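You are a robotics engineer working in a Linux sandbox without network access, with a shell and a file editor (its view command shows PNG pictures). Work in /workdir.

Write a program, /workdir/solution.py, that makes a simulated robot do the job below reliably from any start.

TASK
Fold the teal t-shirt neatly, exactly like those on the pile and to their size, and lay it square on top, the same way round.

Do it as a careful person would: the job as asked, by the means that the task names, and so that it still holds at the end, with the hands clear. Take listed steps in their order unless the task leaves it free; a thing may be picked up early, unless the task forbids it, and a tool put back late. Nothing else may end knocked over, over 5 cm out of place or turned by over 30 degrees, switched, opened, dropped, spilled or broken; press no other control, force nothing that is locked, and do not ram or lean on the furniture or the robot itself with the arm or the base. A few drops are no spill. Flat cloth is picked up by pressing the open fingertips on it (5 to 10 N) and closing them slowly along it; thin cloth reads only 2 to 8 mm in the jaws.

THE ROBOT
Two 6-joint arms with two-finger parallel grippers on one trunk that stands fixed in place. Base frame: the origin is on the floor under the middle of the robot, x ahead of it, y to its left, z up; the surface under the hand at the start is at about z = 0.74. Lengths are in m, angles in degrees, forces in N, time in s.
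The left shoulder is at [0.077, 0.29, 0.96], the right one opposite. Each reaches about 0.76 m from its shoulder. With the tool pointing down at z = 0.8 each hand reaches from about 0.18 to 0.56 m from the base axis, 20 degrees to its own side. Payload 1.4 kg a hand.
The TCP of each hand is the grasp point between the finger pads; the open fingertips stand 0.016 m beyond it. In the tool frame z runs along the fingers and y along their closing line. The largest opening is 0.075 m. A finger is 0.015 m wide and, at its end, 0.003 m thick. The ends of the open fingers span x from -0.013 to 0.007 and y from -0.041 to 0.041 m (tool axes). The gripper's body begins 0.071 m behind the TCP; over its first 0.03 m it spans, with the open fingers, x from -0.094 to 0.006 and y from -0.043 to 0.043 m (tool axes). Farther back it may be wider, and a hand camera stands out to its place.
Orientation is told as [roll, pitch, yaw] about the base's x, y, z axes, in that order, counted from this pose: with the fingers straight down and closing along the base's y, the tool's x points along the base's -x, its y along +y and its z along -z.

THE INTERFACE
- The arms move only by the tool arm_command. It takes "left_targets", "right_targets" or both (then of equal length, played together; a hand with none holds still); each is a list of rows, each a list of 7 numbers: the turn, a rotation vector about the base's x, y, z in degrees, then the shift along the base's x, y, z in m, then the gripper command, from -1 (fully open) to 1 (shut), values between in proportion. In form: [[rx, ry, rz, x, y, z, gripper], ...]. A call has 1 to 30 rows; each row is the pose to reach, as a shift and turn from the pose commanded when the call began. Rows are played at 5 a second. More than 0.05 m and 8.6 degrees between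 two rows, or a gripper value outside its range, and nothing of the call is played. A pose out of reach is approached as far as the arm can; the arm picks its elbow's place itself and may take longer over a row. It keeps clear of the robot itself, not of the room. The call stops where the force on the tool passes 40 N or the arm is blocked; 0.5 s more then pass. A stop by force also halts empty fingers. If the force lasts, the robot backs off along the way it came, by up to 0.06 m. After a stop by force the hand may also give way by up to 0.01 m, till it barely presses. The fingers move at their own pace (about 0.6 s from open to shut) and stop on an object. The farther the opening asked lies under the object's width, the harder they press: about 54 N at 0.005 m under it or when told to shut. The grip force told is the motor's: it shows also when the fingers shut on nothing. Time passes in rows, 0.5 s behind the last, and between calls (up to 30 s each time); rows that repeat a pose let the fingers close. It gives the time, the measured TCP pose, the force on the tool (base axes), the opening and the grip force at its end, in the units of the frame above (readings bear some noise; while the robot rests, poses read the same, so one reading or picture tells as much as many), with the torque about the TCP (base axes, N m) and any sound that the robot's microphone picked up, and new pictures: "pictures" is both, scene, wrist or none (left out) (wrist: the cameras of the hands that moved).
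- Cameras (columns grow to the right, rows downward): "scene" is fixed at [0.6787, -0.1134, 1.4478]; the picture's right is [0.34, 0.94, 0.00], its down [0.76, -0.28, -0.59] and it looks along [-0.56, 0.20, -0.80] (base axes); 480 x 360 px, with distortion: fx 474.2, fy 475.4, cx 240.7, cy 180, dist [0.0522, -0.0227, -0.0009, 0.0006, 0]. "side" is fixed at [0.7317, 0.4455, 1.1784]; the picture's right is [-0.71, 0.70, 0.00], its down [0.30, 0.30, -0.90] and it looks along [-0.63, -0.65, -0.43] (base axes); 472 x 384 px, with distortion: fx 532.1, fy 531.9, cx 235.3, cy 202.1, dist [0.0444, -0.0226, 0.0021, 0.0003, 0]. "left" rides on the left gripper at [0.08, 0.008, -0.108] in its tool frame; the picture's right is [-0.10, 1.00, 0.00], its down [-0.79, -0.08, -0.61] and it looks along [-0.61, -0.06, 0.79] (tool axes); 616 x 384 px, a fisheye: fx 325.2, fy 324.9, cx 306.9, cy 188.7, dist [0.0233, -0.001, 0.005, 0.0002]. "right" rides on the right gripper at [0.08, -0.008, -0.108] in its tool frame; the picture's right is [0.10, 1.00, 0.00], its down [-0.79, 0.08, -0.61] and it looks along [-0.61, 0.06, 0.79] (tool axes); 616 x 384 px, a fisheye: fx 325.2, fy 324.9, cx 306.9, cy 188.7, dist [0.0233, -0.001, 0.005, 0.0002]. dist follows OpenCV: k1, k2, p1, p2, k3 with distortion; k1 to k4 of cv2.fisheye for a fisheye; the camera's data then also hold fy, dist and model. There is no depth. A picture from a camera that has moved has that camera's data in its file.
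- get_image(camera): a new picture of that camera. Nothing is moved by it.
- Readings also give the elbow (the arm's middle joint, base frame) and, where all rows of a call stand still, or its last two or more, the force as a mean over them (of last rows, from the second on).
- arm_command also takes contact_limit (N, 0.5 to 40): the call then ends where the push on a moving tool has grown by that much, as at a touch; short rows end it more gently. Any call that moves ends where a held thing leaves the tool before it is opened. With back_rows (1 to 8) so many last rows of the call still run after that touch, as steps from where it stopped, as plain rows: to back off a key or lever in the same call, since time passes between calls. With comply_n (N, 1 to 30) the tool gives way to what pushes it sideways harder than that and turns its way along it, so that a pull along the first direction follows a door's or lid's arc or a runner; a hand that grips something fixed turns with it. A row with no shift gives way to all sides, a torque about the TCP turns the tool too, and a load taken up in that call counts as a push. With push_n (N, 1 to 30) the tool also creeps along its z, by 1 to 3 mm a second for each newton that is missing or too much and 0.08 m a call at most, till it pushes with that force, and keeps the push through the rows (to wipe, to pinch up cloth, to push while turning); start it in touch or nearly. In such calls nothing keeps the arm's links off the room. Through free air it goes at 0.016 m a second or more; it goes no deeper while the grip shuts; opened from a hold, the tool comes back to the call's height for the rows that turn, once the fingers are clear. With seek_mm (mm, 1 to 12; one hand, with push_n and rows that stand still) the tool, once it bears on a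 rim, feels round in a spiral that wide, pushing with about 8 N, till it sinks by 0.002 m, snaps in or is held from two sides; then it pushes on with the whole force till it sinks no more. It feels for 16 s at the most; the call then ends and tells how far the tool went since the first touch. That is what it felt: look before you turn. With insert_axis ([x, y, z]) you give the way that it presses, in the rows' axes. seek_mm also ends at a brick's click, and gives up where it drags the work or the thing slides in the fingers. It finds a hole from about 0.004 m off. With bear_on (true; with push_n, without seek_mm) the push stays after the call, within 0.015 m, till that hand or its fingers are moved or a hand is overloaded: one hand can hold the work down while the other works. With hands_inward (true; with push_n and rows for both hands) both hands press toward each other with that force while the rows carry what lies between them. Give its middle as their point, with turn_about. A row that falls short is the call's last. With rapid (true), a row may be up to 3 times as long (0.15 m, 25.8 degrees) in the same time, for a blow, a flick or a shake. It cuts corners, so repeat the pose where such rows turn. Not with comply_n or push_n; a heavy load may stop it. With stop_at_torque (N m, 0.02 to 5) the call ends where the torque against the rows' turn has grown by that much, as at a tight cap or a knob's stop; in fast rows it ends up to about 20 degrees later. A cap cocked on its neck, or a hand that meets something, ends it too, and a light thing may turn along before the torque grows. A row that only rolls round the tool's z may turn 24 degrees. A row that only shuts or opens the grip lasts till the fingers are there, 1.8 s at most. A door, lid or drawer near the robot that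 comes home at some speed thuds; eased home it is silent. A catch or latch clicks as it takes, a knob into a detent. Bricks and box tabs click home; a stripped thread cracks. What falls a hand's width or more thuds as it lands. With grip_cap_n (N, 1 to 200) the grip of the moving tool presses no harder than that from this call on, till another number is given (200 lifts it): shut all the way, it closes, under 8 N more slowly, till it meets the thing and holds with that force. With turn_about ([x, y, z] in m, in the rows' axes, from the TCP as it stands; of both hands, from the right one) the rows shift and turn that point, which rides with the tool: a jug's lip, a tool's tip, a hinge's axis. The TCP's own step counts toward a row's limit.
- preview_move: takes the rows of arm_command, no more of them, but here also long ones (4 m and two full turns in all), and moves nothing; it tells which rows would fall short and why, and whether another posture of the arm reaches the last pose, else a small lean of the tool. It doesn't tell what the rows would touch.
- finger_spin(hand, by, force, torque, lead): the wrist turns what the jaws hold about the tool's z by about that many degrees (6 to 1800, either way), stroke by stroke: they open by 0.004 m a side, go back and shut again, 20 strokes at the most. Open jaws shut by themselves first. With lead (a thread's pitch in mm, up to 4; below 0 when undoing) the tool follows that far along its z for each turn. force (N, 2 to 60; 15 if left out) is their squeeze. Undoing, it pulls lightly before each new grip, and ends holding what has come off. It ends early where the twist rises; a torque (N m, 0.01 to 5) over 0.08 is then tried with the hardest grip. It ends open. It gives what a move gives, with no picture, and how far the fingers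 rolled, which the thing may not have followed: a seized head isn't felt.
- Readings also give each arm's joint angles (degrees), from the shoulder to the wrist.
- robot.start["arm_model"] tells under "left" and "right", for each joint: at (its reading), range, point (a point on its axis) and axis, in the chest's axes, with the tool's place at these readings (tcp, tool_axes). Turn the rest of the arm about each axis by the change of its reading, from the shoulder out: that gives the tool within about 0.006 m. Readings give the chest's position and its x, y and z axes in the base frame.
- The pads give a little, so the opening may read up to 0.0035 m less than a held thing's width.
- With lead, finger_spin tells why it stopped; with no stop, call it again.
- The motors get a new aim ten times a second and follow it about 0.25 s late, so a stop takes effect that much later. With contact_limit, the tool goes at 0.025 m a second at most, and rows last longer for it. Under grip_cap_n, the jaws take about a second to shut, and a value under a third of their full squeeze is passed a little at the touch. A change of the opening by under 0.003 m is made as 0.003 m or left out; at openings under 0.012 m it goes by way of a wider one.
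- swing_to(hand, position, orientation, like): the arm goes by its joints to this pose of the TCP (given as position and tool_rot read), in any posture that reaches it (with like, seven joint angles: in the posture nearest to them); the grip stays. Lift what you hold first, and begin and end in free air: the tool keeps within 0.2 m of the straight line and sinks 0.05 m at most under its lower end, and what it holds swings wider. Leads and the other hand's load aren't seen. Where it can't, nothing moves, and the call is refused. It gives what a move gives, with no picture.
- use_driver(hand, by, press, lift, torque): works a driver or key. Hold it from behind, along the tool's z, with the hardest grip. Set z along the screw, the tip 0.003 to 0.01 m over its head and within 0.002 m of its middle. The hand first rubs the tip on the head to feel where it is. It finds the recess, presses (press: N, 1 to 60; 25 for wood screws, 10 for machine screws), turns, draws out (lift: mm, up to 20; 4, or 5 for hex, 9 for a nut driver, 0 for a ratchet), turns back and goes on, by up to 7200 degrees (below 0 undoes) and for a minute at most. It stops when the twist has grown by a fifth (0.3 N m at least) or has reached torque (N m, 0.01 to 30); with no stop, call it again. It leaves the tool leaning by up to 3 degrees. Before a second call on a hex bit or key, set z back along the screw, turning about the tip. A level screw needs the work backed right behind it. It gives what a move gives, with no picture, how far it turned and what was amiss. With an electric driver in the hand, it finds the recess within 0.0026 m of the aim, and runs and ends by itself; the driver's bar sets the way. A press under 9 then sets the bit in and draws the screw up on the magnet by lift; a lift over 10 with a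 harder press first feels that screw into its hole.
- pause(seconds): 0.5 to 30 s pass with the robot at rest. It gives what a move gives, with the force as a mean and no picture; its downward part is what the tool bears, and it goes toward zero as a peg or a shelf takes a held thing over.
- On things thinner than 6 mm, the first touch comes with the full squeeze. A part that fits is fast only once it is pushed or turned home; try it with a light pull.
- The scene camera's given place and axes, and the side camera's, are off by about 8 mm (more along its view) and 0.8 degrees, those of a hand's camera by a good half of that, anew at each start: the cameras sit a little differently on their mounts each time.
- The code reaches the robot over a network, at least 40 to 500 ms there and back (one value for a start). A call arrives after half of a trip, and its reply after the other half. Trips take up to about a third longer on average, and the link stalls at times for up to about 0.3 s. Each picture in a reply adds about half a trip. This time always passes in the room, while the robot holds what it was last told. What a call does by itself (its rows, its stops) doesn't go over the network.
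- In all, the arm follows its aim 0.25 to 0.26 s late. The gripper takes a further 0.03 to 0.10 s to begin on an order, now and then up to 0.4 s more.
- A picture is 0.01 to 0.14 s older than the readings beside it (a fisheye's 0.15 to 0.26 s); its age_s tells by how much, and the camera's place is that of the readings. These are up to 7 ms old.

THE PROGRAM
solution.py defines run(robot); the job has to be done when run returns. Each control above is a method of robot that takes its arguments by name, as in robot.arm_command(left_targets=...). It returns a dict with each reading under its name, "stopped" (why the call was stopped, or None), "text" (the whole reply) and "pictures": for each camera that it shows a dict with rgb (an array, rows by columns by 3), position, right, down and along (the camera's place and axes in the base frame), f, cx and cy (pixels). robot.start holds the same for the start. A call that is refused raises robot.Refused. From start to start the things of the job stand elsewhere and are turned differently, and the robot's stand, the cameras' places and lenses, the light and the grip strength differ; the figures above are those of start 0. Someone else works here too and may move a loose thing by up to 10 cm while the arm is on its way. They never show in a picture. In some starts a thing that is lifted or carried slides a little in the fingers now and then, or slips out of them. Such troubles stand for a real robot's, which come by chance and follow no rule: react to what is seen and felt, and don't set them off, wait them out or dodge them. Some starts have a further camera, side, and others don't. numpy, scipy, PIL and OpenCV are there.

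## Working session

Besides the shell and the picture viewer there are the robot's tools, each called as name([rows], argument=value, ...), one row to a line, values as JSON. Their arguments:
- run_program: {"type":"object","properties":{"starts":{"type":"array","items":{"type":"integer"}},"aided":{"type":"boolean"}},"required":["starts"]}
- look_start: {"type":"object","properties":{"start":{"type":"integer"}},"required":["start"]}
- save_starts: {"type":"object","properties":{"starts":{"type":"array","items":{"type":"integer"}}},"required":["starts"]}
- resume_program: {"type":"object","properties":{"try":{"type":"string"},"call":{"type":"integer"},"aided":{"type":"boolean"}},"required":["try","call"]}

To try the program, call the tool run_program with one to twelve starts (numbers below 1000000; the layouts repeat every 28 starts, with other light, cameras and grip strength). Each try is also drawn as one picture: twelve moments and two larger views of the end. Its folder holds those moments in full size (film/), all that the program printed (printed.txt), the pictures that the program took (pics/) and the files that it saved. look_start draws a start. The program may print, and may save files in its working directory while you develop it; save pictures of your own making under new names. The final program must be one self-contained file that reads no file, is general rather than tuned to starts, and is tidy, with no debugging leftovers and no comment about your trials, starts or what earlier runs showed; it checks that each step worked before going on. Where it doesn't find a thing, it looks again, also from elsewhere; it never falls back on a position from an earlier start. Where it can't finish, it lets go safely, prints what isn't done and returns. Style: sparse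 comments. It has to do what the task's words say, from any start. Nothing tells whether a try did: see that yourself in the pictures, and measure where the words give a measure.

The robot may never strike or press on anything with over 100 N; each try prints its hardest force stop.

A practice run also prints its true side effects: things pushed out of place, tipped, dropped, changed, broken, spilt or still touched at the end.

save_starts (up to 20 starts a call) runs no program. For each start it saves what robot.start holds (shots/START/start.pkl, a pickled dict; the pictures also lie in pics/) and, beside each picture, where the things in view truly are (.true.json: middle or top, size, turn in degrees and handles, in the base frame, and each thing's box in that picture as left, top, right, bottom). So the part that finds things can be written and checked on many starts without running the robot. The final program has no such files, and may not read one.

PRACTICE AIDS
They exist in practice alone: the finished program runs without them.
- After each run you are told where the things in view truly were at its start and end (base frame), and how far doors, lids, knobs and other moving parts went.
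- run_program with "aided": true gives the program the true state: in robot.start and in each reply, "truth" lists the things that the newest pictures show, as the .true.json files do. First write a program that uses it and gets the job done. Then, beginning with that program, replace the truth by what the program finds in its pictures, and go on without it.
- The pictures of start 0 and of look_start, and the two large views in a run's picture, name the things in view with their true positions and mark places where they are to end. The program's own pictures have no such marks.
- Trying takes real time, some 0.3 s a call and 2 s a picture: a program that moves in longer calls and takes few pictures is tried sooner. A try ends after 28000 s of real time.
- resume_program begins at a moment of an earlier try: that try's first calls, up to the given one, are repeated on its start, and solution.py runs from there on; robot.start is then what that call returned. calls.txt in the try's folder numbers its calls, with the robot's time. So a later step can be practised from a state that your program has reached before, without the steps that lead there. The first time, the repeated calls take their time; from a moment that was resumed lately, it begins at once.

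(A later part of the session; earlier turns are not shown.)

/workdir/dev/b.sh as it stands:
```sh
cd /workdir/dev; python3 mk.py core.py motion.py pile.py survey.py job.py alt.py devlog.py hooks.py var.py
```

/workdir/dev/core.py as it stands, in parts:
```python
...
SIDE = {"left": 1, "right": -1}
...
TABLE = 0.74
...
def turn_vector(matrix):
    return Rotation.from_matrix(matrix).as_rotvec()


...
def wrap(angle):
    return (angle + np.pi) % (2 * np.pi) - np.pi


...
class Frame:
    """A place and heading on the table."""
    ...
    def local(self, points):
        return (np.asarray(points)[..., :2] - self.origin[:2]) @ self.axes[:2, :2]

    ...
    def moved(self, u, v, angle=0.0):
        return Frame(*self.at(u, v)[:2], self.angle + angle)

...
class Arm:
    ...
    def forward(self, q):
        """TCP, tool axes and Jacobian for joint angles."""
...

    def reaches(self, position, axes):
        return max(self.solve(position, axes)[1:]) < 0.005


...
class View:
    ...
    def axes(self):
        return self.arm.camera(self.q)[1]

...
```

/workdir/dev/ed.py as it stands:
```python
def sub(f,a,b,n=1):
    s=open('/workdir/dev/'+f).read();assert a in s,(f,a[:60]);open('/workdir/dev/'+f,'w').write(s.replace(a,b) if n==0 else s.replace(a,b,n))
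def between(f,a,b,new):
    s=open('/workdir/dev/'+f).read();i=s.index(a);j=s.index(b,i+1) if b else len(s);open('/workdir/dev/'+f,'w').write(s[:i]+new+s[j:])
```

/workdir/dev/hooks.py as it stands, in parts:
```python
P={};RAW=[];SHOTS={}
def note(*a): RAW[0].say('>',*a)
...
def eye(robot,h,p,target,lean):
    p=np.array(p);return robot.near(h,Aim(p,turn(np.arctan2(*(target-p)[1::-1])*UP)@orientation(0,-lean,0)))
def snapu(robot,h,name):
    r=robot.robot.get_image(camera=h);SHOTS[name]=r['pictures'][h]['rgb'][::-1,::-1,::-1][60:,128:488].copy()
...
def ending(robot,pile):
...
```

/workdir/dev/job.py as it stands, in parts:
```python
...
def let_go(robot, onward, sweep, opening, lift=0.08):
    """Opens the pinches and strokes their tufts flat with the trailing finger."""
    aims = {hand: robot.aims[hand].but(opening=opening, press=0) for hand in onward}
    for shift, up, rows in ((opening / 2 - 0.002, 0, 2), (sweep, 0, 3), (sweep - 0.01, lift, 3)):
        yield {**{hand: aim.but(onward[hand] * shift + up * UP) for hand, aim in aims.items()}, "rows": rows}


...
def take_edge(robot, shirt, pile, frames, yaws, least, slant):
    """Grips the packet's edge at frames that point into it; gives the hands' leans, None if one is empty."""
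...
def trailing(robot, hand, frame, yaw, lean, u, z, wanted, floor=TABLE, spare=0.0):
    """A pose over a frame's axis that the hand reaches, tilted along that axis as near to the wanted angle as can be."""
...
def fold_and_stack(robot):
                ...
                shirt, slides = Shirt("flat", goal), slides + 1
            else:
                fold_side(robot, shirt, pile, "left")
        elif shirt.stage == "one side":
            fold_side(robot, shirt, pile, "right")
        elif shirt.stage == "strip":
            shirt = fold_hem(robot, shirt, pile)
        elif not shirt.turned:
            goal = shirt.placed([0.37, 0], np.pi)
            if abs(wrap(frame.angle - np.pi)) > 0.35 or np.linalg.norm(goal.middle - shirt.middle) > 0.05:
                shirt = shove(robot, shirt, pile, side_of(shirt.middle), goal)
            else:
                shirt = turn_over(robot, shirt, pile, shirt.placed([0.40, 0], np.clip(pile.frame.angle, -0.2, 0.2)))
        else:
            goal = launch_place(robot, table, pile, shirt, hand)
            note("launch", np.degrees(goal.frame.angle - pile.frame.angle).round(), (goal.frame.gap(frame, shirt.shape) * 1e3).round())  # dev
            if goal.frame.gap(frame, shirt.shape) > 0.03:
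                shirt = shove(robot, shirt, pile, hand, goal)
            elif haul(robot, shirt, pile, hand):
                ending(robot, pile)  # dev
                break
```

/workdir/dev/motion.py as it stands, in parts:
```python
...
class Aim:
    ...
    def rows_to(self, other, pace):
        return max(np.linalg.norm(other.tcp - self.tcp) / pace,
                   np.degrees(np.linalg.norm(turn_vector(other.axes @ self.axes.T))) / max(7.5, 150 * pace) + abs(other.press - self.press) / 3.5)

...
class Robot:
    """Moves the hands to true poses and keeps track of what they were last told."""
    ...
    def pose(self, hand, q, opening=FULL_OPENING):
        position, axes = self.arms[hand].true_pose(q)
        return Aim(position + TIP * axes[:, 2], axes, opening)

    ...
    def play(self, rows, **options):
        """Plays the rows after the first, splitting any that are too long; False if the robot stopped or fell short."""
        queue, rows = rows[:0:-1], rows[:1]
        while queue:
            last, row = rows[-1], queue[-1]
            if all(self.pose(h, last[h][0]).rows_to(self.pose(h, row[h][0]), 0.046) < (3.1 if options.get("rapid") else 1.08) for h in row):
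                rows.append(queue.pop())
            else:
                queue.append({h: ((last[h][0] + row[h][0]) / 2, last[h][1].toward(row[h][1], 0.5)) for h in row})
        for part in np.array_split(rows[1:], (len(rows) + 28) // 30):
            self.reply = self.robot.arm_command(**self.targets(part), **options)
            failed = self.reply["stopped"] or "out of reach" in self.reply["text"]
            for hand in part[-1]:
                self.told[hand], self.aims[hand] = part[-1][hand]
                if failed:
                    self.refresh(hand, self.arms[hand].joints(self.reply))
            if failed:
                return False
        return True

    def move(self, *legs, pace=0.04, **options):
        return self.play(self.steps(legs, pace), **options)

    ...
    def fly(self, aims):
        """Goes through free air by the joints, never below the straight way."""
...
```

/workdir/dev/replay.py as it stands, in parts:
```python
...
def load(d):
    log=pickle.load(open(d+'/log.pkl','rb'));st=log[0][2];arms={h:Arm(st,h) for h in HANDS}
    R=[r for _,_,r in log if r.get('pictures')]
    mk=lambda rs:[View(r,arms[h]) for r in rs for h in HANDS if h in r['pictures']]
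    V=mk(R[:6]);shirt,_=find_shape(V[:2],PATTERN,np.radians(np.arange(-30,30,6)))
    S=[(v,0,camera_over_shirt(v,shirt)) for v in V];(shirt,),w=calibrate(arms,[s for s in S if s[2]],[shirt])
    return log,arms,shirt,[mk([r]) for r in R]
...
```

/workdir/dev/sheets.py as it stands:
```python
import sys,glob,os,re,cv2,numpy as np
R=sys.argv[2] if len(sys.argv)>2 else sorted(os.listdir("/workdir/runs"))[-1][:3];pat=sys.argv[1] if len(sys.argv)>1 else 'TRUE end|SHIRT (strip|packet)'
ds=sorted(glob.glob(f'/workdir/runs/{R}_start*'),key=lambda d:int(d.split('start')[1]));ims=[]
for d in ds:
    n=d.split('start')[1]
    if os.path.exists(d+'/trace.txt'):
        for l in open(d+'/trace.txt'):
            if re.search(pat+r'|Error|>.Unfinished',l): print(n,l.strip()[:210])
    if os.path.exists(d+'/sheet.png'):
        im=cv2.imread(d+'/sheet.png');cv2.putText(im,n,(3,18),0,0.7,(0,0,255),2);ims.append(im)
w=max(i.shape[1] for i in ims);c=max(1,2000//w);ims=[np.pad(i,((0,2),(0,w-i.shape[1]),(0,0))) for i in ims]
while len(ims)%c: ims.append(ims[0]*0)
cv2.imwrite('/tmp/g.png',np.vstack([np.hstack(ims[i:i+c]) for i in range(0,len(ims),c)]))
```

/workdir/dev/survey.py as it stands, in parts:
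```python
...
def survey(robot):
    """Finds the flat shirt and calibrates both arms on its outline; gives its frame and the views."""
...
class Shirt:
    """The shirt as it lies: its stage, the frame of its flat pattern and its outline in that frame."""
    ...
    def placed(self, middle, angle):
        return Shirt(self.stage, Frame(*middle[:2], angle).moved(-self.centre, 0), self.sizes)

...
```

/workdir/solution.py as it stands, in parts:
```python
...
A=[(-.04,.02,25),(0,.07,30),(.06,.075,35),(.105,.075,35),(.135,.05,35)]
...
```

View /tmp/g.png

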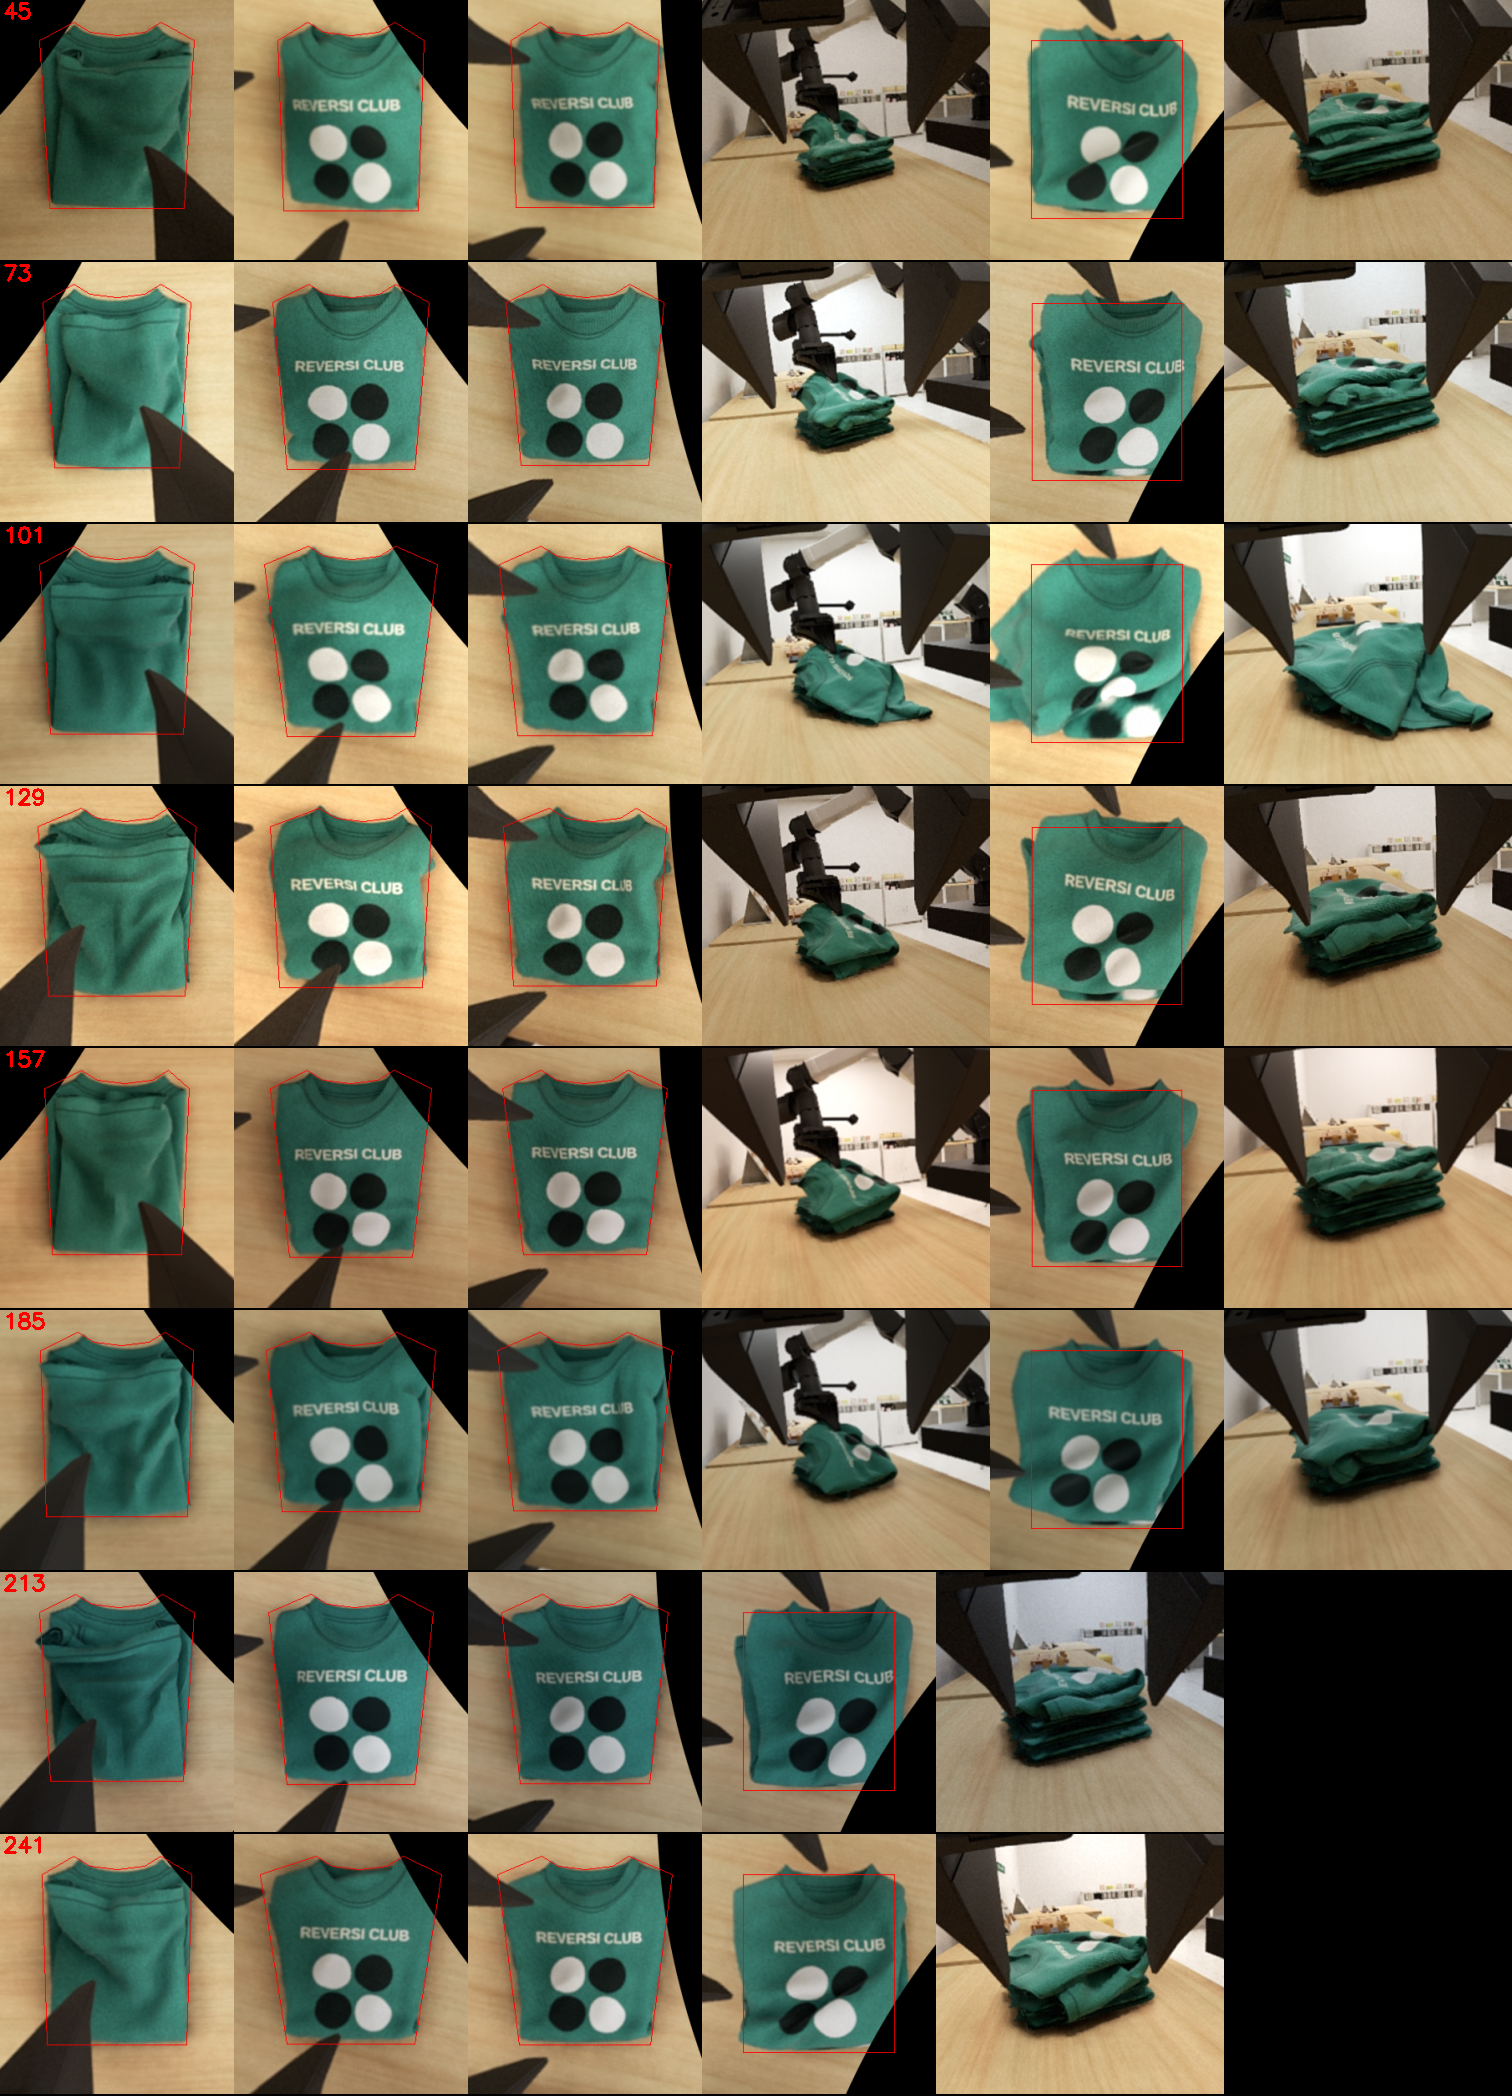

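```bash
cd /workdir/dev && cp job.py old/job_028.py && cat > alt.py <<'EOF'

def carry(robot, shirt, pile, hand):
    side, crease = SIDE[hand], shirt.sizes[0]
    frame, yaw = shirt.frame.moved(crease, 0), -90 * side
    P["deep"], P["w"] = P.get("deep2", 0.85), P.get("w2", 0.06)
    leans = take_edge(robot, shirt, pile, {hand: frame}, {hand: yaw}, 0, P.get("rho2", 15))
    if not leans:
        return False
    lean, T = leans[hand], P.get("T", 10)
    lift = [trailing(robot, hand, frame, yaw, 0, u, TABLE + z, tilt) for u, z, tilt in ((0.04, 0.04, 20), (0.06, 0.15, T), (0.09, 0.29, T))]
    path = [trailing(robot, hand, pile.frame, yaw, 0, u, pile.top + z, tilt, pile.top)
            for u, z, tilt in P.get("path", [(.28, .24, T), (.26, .20, T), (.20, .12, max(T, 25)), (.13, .06, 30), (.07, .035, 30), (.025, .02, 30)])]
    note("tilts", [np.degrees(np.arcsin(a.axes[:, 2] @ pile.frame.axes[:, :2])).round().astype(int).tolist() for a in lift + path])
    robot.move(*[{hand: aim} for aim in lift + path[:1]])
    robot.fly({'left': eye(robot, 'left', [0.3, -0.1, 0.93], path[0].tip, 55)}); snapu(robot, 'left', 'ready')
    robot.move(*[{hand: aim} for aim in path[1:]], pace=0.049)
    u = pile.frame.axes[:, 0]
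    robot.move(*let_go(robot, {hand: -u}, 0.04, 0.035, 0.1))
    return True
EOF
python3 - <<'EOF'
from ed import *
sub('job.py','''        else:
            goal = launch_place''','''        elif P.get("F"):  # dev
            if carry(robot, shirt, pile, hand):  # dev
                ending(robot, pile)  # dev
                break  # dev
        else:
            goal = launch_place''')
EOF
cat > var.py <<'EOF'
VARIANTS={None: {'F':1,'nv':1,'du':0.015,'show':('up','ready','end','side')}, 45: {}, 73: {}, 101: {'T':45}, 129: {'T':45}, 157:{'w2':0.045,'deep2':0.7,'rho2':20}, 185:{'w2':0.045,'deep2':0.7,'rho2':20}, 213:{'T':45,'rho2':25,'w2':0.07,'deep2':0.7},241:{'T':45,'rho2':25,'w2':0.07,'deep2':0.7}}
EOF
./b.sh
```

```text
40 keys
```

run_program(starts=[45,73,101,129,157,185,213,241], aided=true)

```text
start 45: the program ran to its end; ended at 268 s after 91 calls; force stops 0; side effects: none; picture: runs/029_start45/film.png
truly, at the start (base frame, m): teal t-shirt middle [0.448, 0.002, 0.742], its own corners (two of the hem, then the upper outer ends) [[0.203, -0.143, 0.742], [0.232, 0.189, 0.742], [0.585, 0.243, 0.743], [0.54, -0.259, 0.743]], the middle of its top edge [0.65, -0.016, 0.742], 100% lying open; folded teal t-shirt middle [0.407, -0.444, 0.792], turned -76.0 degrees; folded teal t-shirt middle [0.419, -0.44, 0.771], turned -75.0 degrees; folded teal t-shirt middle [0.412, -0.434, 0.75], turned -77.0 degrees
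truly, at the end (base frame, m): teal t-shirt middle [0.393, -0.455, 0.817], its own corners (two of the hem, then the upper outer ends) [[0.48, -0.412, 0.808], [0.488, -0.46, 0.817], [0.449, -0.423, 0.832], [0.462, -0.463, 0.817]], the middle of its top edge [0.493, -0.43, 0.804], 27% lying open; folded teal t-shirt middle [0.407, -0.444, 0.792], turned -76.0 degrees; folded teal t-shirt middle [0.419, -0.44, 0.771], turned -75.0 degrees; folded teal t-shirt middle [0.412, -0.434, 0.75], turned -77.0 degrees

start 73: the program ran to its end; ended at 281 s after 98 calls; force stops 0; side effects: none; picture: runs/029_start73/film.png
truly, at the start (base frame, m): teal t-shirt middle [0.448, 0.002, 0.742], its own corners (two of the hem, then the upper outer ends) [[0.203, -0.143, 0.742], [0.232, 0.189, 0.742], [0.585, 0.243, 0.743], [0.54, -0.259, 0.743]], the middle of its top edge [0.65, -0.016, 0.742], 100% lying open; folded teal t-shirt middle [0.407, -0.444, 0.792], turned -76.0 degrees; folded teal t-shirt middle [0.419, -0.44, 0.771], turned -75.0 degrees; folded teal t-shirt middle [0.412, -0.434, 0.75], turned -77.0 degrees
truly, at the end (base frame, m): teal t-shirt middle [0.404, -0.444, 0.818], its own corners (two of the hem, then the upper outer ends) [[0.503, -0.395, 0.817], [0.522, -0.448, 0.82], [0.453, -0.438, 0.824], [0.458, -0.478, 0.82]], the middle of its top edge [0.503, -0.427, 0.83], 24% lying open; folded teal t-shirt middle [0.407, -0.444, 0.792], turned -76.0 degrees; folded teal t-shirt middle [0.419, -0.44, 0.771], turned -75.0 degrees; folded teal t-shirt middle [0.412, -0.434, 0.75], turned -77.0 degrees

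start 101: the program ran to its end; ended at 260 s after 91 calls; force stops 0; side effects: none; picture: runs/029_start101/film.png
truly, at the start (base frame, m): teal t-shirt middle [0.448, 0.002, 0.742], its own corners (two of the hem, then the upper outer ends) [[0.203, -0.143, 0.742], [0.232, 0.189, 0.742], [0.585, 0.243, 0.743], [0.54, -0.259, 0.743]], the middle of its top edge [0.65, -0.016, 0.742], 100% lying open; folded teal t-shirt middle [0.407, -0.444, 0.792], turned -76.0 degrees; folded teal t-shirt middle [0.419, -0.44, 0.771], turned -75.0 degrees; folded teal t-shirt middle [0.412, -0.434, 0.75], turned -77.0 degrees
truly, at the end (base frame, m): teal t-shirt middle [0.392, -0.45, 0.819], its own corners (two of the hem, then the upper outer ends) [[0.468, -0.349, 0.814], [0.478, -0.45, 0.82], [0.426, -0.419, 0.825], [0.453, -0.441, 0.828]], the middle of its top edge [0.498, -0.435, 0.807], 25% lying open; folded teal t-shirt middle [0.407, -0.444, 0.792], turned -76.0 degrees; folded teal t-shirt middle [0.419, -0.44, 0.771], turned -75.0 degrees; folded teal t-shirt middle [0.412, -0.434, 0.75], turned -77.0 degrees

start 129: the program ran to its end; ended at 221 s after 80 calls; force stops 0; side effects: prize tee is still touched; picture: runs/029_start129/film.png
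truly, at the start (base frame, m): teal t-shirt middle [0.448, 0.002, 0.742], its own corners (two of the hem, then the upper outer ends) [[0.203, -0.143, 0.742], [0.232, 0.189, 0.742], [0.585, 0.243, 0.743], [0.54, -0.259, 0.743]], the middle of its top edge [0.65, -0.016, 0.742], 100% lying open; folded teal t-shirt middle [0.407, -0.444, 0.792], turned -76.0 degrees; folded teal t-shirt middle [0.419, -0.44, 0.771], turned -75.0 degrees; folded teal t-shirt middle [0.412, -0.434, 0.75], turned -77.0 degrees
truly, at the end (base frame, m): teal t-shirt middle [0.576, -0.391, 0.953], its own corners (two of the hem, then the upper outer ends) [[0.572, -0.355, 0.873], [0.57, -0.407, 0.852], [0.583, -0.363, 0.894], [0.594, -0.402, 0.89]], the middle of its top edge [0.606, -0.362, 0.844], 11% lying open; folded teal t-shirt middle [0.407, -0.444, 0.792], turned -76.0 degrees; folded teal t-shirt middle [0.419, -0.44, 0.771], turned -75.0 degrees; folded teal t-shirt middle [0.412, -0.434, 0.75], turned -77.0 degrees
Refused: row 10 steps farther than a row can; nothing moved

start 157: the program ran to its end; ended at 287 s after 87 calls; force stops 0; side effects: prize tee is still touched; picture: runs/029_start157/film.png
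truly, at the start (base frame, m): teal t-shirt middle [0.448, 0.002, 0.742], its own corners (two of the hem, then the upper outer ends) [[0.203, -0.143, 0.742], [0.232, 0.189, 0.742], [0.585, 0.243, 0.743], [0.54, -0.259, 0.743]], the middle of its top edge [0.65, -0.016, 0.742], 100% lying open; folded teal t-shirt middle [0.407, -0.444, 0.792], turned -76.0 degrees; folded teal t-shirt middle [0.419, -0.44, 0.771], turned -75.0 degrees; folded teal t-shirt middle [0.412, -0.434, 0.75], turned -77.0 degrees
truly, at the end (base frame, m): teal t-shirt middle [0.568, -0.399, 0.935], its own corners (two of the hem, then the upper outer ends) [[0.56, -0.381, 0.846], [0.53, -0.415, 0.829], [0.578, -0.383, 0.855], [0.568, -0.432, 0.88]], the middle of its top edge [0.596, -0.402, 0.831], 10% lying open; folded teal t-shirt middle [0.407, -0.444, 0.792], turned -76.0 degrees; folded teal t-shirt middle [0.419, -0.44, 0.771], turned -75.0 degrees; folded teal t-shirt middle [0.412, -0.434, 0.75], turned -77.0 degrees
Refused: row 10 steps farther than a row can; nothing moved

start 185: the program ran to its end; ended at 291 s after 98 calls; force stops 0; side effects: none; picture: runs/029_start185/film.png
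truly, at the start (base frame, m): teal t-shirt middle [0.448, 0.002, 0.742], its own corners (two of the hem, then the upper outer ends) [[0.203, -0.143, 0.742], [0.232, 0.189, 0.742], [0.585, 0.243, 0.743], [0.54, -0.259, 0.743]], the middle of its top edge [0.65, -0.016, 0.742], 100% lying open; folded teal t-shirt middle [0.407, -0.444, 0.792], turned -76.0 degrees; folded teal t-shirt middle [0.419, -0.44, 0.771], turned -75.0 degrees; folded teal t-shirt middle [0.412, -0.434, 0.75], turned -77.0 degrees
truly, at the end (base frame, m): teal t-shirt middle [0.415, -0.441, 0.82], its own corners (two of the hem, then the upper outer ends) [[0.501, -0.389, 0.813], [0.476, -0.422, 0.806], [0.478, -0.416, 0.839], [0.477, -0.454, 0.82]], the middle of its top edge [0.507, -0.43, 0.813], 25% lying open; folded teal t-shirt middle [0.407, -0.444, 0.792], turned -76.0 degrees; folded teal t-shirt middle [0.419, -0.44, 0.771], turned -75.0 degrees; folded teal t-shirt middle [0.412, -0.434, 0.75], turned -77.0 degrees

start 213: the program ran to its end; ended at 257 s after 98 calls; force stops 1, the hardest at 40 N; side effects: none; picture: runs/029_start213/film.png
truly, at the start (base frame, m): teal t-shirt middle [0.448, 0.002, 0.742], its own corners (two of the hem, then the upper outer ends) [[0.203, -0.143, 0.742], [0.232, 0.189, 0.742], [0.585, 0.243, 0.743], [0.54, -0.259, 0.743]], the middle of its top edge [0.65, -0.016, 0.742], 100% lying open; folded teal t-shirt middle [0.407, -0.444, 0.792], turned -76.0 degrees; folded teal t-shirt middle [0.419, -0.44, 0.771], turned -75.0 degrees; folded teal t-shirt middle [0.412, -0.434, 0.75], turned -77.0 degrees
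truly, at the end (base frame, m): teal t-shirt middle [0.416, -0.448, 0.817], its own corners (two of the hem, then the upper outer ends) [[0.483, -0.378, 0.807], [0.524, -0.43, 0.811], [0.535, -0.454, 0.796], [0.462, -0.476, 0.815]], the middle of its top edge [0.513, -0.414, 0.818], 27% lying open; folded teal t-shirt middle [0.407, -0.444, 0.792], turned -76.0 degrees; folded teal t-shirt middle [0.419, -0.44, 0.771], turned -75.0 degrees; folded teal t-shirt middle [0.412, -0.434, 0.75], turned -77.0 degrees

start 241: the program ran to its end; ended at 268 s after 91 calls; force stops 0; side effects: none; picture: runs/029_start241/film.png
truly, at the start (base frame, m): teal t-shirt middle [0.448, 0.002, 0.742], its own corners (two of the hem, then the upper outer ends) [[0.203, -0.143, 0.742], [0.232, 0.189, 0.742], [0.585, 0.243, 0.743], [0.54, -0.259, 0.743]], the middle of its top edge [0.65, -0.016, 0.742], 100% lying open; folded teal t-shirt middle [0.407, -0.444, 0.792], turned -76.0 degrees; folded teal t-shirt middle [0.419, -0.44, 0.771], turned -75.0 degrees; folded teal t-shirt middle [0.412, -0.434, 0.75], turned -77.0 degrees
truly, at the end (base frame, m): teal t-shirt middle [0.399, -0.452, 0.817], its own corners (two of the hem, then the upper outer ends) [[0.499, -0.398, 0.812], [0.506, -0.464, 0.814], [0.44, -0.43, 0.822], [0.463, -0.47, 0.82]], the middle of its top edge [0.499, -0.428, 0.819], 25% lying open; folded teal t-shirt middle [0.406, -0.444, 0.792], turned -76.0 degrees; folded teal t-shirt middle [0.419, -0.44, 0.771], turned -75.0 degrees; folded teal t-shirt middle [0.412, -0.434, 0.75], turned -77.0 degrees
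```

```bash
cd /workdir/dev && sed -i 's/c=max(1,2000\/\/w)/c=max(1,2200\/\/w)/' sheets.py; python3 sheets.py '^> (TRUE end|tilts)'; grep -c '^> SHIRT' ../runs/029_*/trace.txt | cut -d: -f2| tr '\n' ' '
```

```text
45 > tilts [[20, 0], [10, 0], [20, 0], [25, 0], [15, 0], [25, -5], [29, -15], [31, -25], [-35, 0]]
45 > TRUE end top 0.842 c [-16, -7] neck [87, -7] cor [[-118, -83], [80, -112], [79, 91], [-102, 74]] own [[79, 13], [75, -35], [46, 10], [49, -32]] 0.27 moved [-0. -0.]
73 > tilts [[20, -2], [10, -1], [20, -2], [25, 0], [15, 0], [25, -5], [29, -15], [27, -25], [-35, 0]]
73 > TRUE end top 0.846 c [-3, 1] neck [97, -7] cor [[-72, -74], [89, -93], [95, 78], [-107, 73]] own [[105, 24], [111, -32], [46, -5], [41, -45]] 0.24 moved [-0. -0.]
101 > tilts [[20, 0], [45, -1], [45, -1], [45, 0], [45, 0], [50, 0], [29, -15], [27, -25], [-35, 0]]
101 > TRUE end top 0.843 c [-16, -2] neck [90, -13] cor [[-95, -72], [89, -104], [88, 84], [-108, 73]] own [[82, 77], [67, -23], [24, 20], [45, -8]] 0.25 moved [-0. -0.]
129 > tilts [[20, 0], [45, 0], [45, 0], [45, 0], [45, 0], [45, 0], [29, -15], [27, -25], [-35, 0]]
157 > tilts [[20, -1], [10, 0], [20, -1], [25, 0], [15, 0], [25, -5], [29, -15], [31, -25], [-35, 0]]
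185 > tilts [[20, 0], [10, 0], [20, 0], [25, 0], [15, 0], [25, -5], [29, -15], [-30, 0], [-35, 0]]
185 > TRUE end top 0.855 c [8, 1] neck [100, -11] cor [[-72, -82], [100, -105], [104, 83], [-84, 84]] own [[105, 31], [72, 5], [76, 10], [66, -27]] 0.25 moved [-0. -0.]
213 > tilts [[20, -1], [45, -2], [45, -2], [45, 0], [45, 0], [50, 0], [29, -15], [31, -25], [-35, 0]]
213 > TRUE end top 0.839 c [8, -6] neck [110, 3] cor [[-88, -41], [95, -131], [83, 97], [-93, 75]] own [[90, 46], [117, -15], [122, -41], [46, -44]] 0.27 moved [-0. -0.]
241 > tilts [[20, 1], [45, 1], [45, 1], [45, 0], [45, 0], [50, 0], [29, -15], [27, -25], [-35, 0]]
241 > TRUE end top 0.847 c [-9, -6] neck [94, -7] cor [[-106, -77], [84, -104], [97, 76], [-99, 76]] own [[101, 22], [92, -44], [36, 5], [49, -39]] 0.25 moved [-1.  0.]
7 7 8 8 8 7 7 8 
```

View /tmp/g.png

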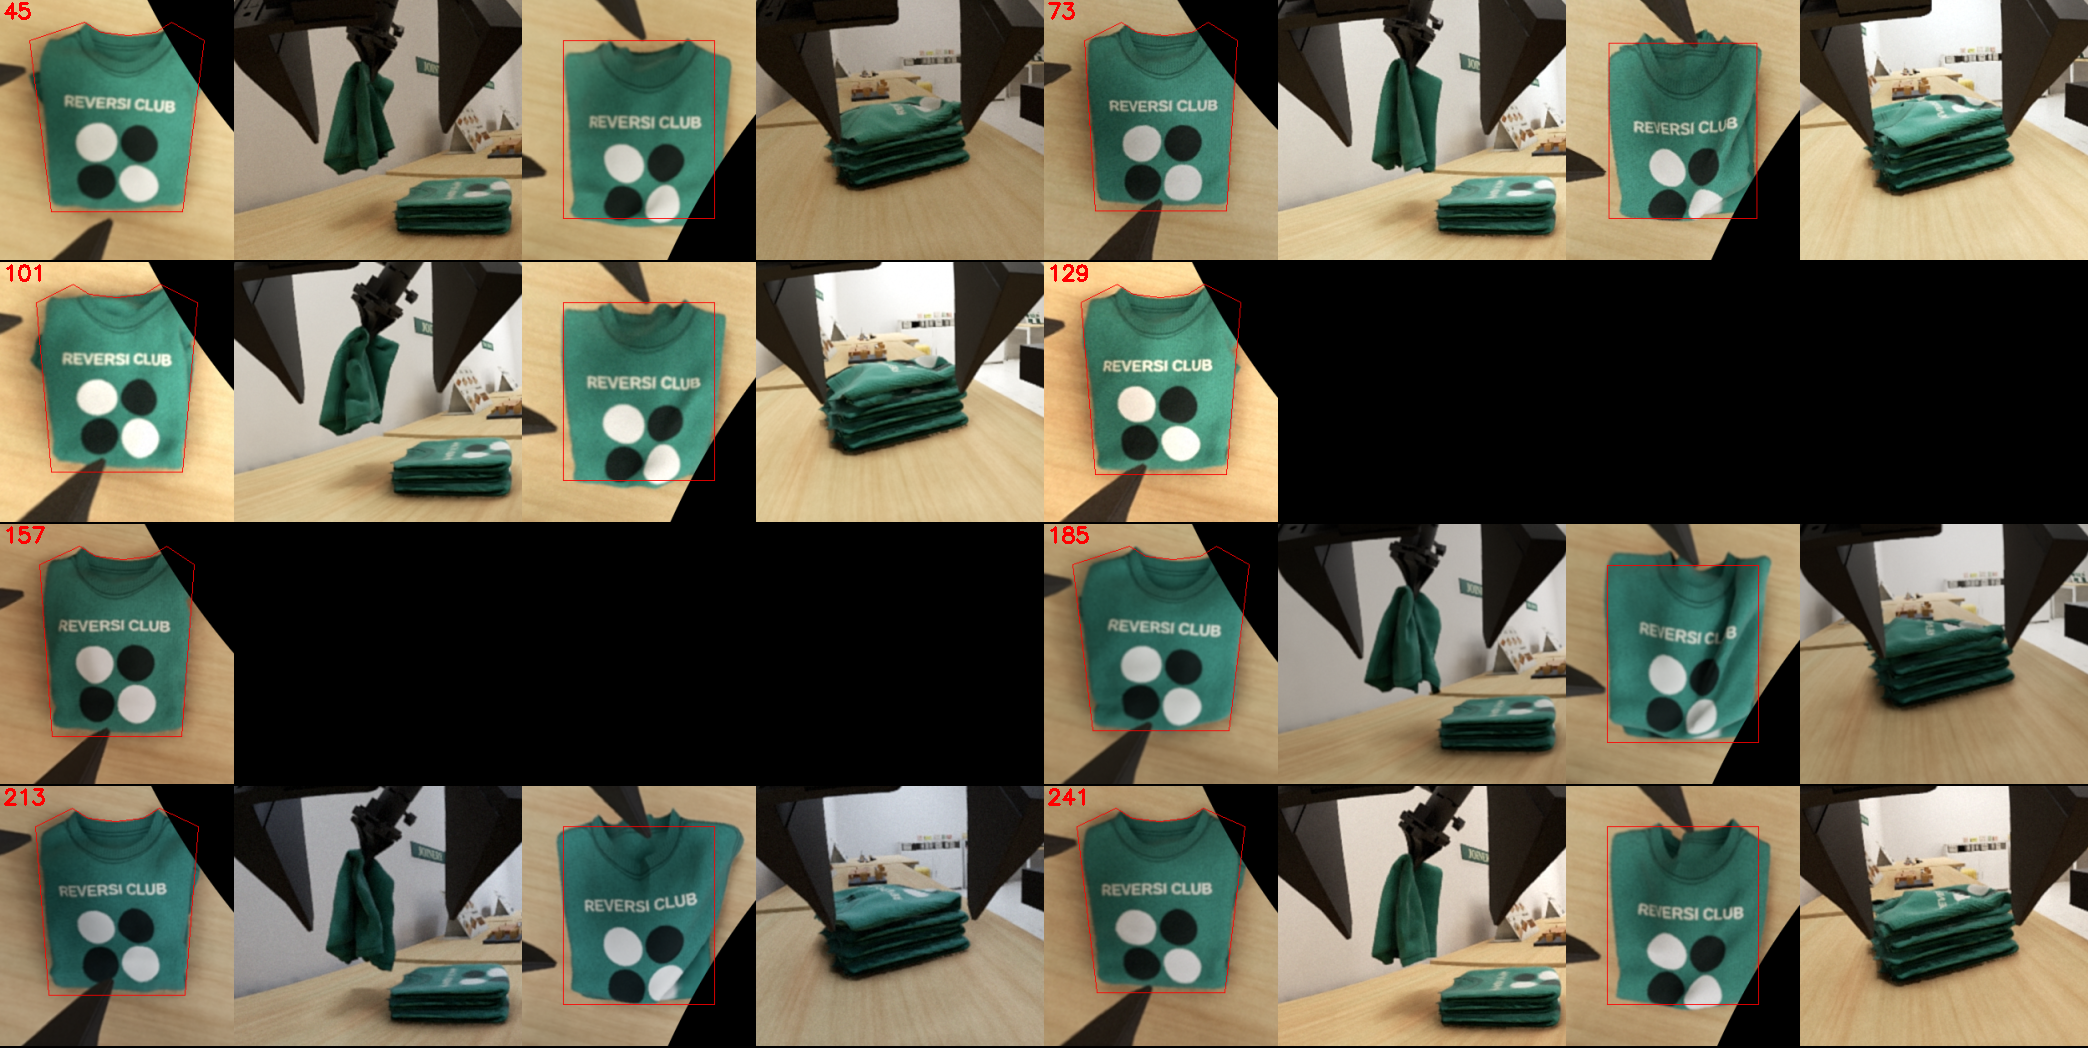

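```bash
cd /workdir/dev && python3 - <<'EOF'
from ed import *
sub('motion.py','''            if all(self.pose(h, last[h][0]).rows_to(self.pose(h, row[h][0]), 0.046) < (3.1 if options.get("rapid") else 1.08) for h in row):''',
'''            if all(self.arms[hand].one_row(last[hand][0], row[hand][0]) for hand in row):''')
sub('core.py','''    def reaches(self, position, axes):''','''    def one_row(self, start, end):
        (here, before, _), (there, after, _) = self.forward(start), self.forward(end)
        return np.linalg.norm(there - here) < 0.0495 and np.linalg.norm(turn_vector(after @ before.T)) < np.radians(8.3)

    def reaches(self, position, axes):''')
sub('job.py','''            goal = shirt.placed([0.37, 0], np.pi)
            if abs(wrap(frame.angle - np.pi)) > 0.35 or np.linalg.norm(goal.middle - shirt.middle) > 0.05:''','''            goal = shirt.placed([0.35, 0.02 * SIDE[hand]], SIDE[hand] * np.radians(170))
            if abs(wrap(frame.angle - goal.frame.angle)) > 0.35 or np.linalg.norm(goal.middle - shirt.middle) > 0.05:''')
sub('job.py','shirt.placed([0.40, 0], np.clip(pile.frame.angle, -0.2, 0.2))','shirt.placed([0.385, 0.02 * SIDE[hand]], -SIDE[hand] * np.radians(30))')
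s=open('alt.py').read()
s=s.replace('''    frame, yaw = shirt.frame.moved(crease, 0), -90 * side
''','''    frame = shirt.frame.moved(crease, 0)
    yaw = 90 if pile.frame.local(robot.arms[hand].points[0])[1] < 0 else -90
''')
s=s.replace('P.get("T", 10)','P.get("T", 30)').replace('note("tilts", [','note("tilts", yaw, lean, [').replace('''[(.28, .24, T), (.26, .20, T), (.20, .12, max(T, 25)), (.13, .06, 30), (.07, .035, 30), (.025, .02, 30)])]''','''PATHS[P.get("pn", 0)])]''')
s='''
PATHS=[[(.28, .24, 30), (.26, .20, 30), (.20, .12, 30), (.13, .06, 30), (.07, .035, 30), (.025, .02, 30)],
[(.22,.24,30),(.215,.19,30),(.18,.12,30),(.12,.06,30),(.065,.035,30),(.025,.02,30)],
[(.30,.24,30),(.29,.14,30),(.22,.08,30),(.14,.05,30),(.07,.03,30),(.025,.02,30)]]
'''+s
open('alt.py','w').write(s)
EOF
python3 - <<'EOF'
import sys;sys.path.insert(0,'/workdir/dev')
import pickle,numpy as np
exec(''.join(open('/workdir/dev/'+n).read() for n in 'core.py motion.py pile.py survey.py job.py'.split()));P={}
class R: start=pickle.load(open('/workdir/shots/17/start.pkl','rb'))
robot=Robot(R);hand='right'
PL="0(.368,-.428,-64) 1(.385,-.306,-118) 2(.562,-.273,-106) 3(.345,-.4,-115) 4(.398,-.348,-78) 5(.334,-.321,-74) 6(.525,-.467,-84) 7(.432,-.331,-116) 8(.505,-.303,-98) 9(.523,-.334,-98) 10(.34,-.431,-76) 11(.4,-.312,-107) 12(.416,-.481,-84) 13(.479,-.452,-64) 14(.459,-.471,-96) 15(.399,-.346,-87) 16(.559,-.318,-67) 17(.407,-.444,-76) 18(.435,-.43,-65) 19(.295,-.397,-90) 20(.356,-.314,-99) 21(.482,-.425,-104) 22(.488,-.308,-85) 23(.377,-.344,-91) 24(.476,-.351,-117) 25(.469,-.533,-109) 26(.401,-.319,-110) 27(.453,-.531,-67)"
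open('/workdir/dev/piles.txt','w').write(PL)
for t in PL.split():
    n,c=t.split('(');x,y,a=eval('('+c);f=Frame(x,y,np.radians(a+90)).moved(-0.112,0)
    yaw = 90 if f.local(robot.arms[hand].points[0])[1] < 0 else -90;out=[]
    for u,z in ((.28,.24),(.22,.24),(.18,.12),(.025,.02)):
        try: A=trailing(robot,hand,f,yaw,0,u,0.802+z,30,0.802,0.04*(u<0.05));out.append(np.degrees(np.arcsin(A.axes[:,2]@f.axes[:,:2])).round().astype(int).tolist())
        except Unfinished: out.append(None)
    if out!=[[30,0]]*4: print(n,yaw,round(f.local(robot.arms[hand].points[0])[1],2),out)
f=Shirt('packet',Frame(0,0,0),(.22,.09,.09,0)).placed([0.385,-0.02],np.radians(30)).frame.moved(.22,0)
for yaw in (90,-90): print(yaw,[np.degrees(np.arcsin(trailing(robot,hand,f,yaw,0,u,TABLE+z,t).axes[:,2]@f.axes[:,:2])).round().tolist() for u,z,t in ((0,0,15),(.05,0,15),(.04,.04,20),(.06,.15,30),(.09,.29,30))])
EOF
```

```text
2 90 -0.16 [[60, 0], [45, 0], [30, 0], [30, 0]]
6 -90 0.21 [[60, 0], [45, 0], [30, 0], [30, 0]]
7 90 -0.14 [[35, 0], [30, 0], [30, 0], [30, 0]]
8 90 -0.06 [[45, 0], [35, 0], [30, 0], [30, 0]]
9 90 -0.03 [[50, 0], [35, 0], [30, 0], [30, 0]]
12 -90 0.22 [[40, 0], [30, 0], [30, 0], [30, 0]]
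13 -90 0.32 [[50, 0], [45, 0], [30, 0], [30, 0]]
14 -90 0.13 [[45, 0], [35, 0], [30, 0], [30, 0]]
16 -90 0.21 [[60, 0], [50, 0], [30, 0], [30, 0]]
17 -90 0.22 [[35, 0], [30, 0], [30, 0], [30, 0]]
18 -90 0.28 [[40, 0], [30, 0], [30, 0], [30, 0]]
21 -90 0.02 [[45, 0], [30, 0], [30, 0], [30, 0]]
22 -90 0.05 [[40, 0], [30, 0], [30, 0], [30, 0]]
24 90 -0.14 [[40, 0], [30, 0], [30, 0], [30, 0]]
25 -90 0.09 [[50, 0], [40, 0], [30, 0], [30, 0]]
27 -90 0.37 [[55, 0], [50, 0], [30, 0], [30, 0]]
90 [[15.0, -0.0], [15.0, -0.0], [20.0, 0.0], [30.0, -0.0], [30.0, -0.0]]
-90 [[15.0, -0.0], [15.0, -0.0], [20.0, 0.0], [30.0, -0.0], [30.0, -0.0]]
```

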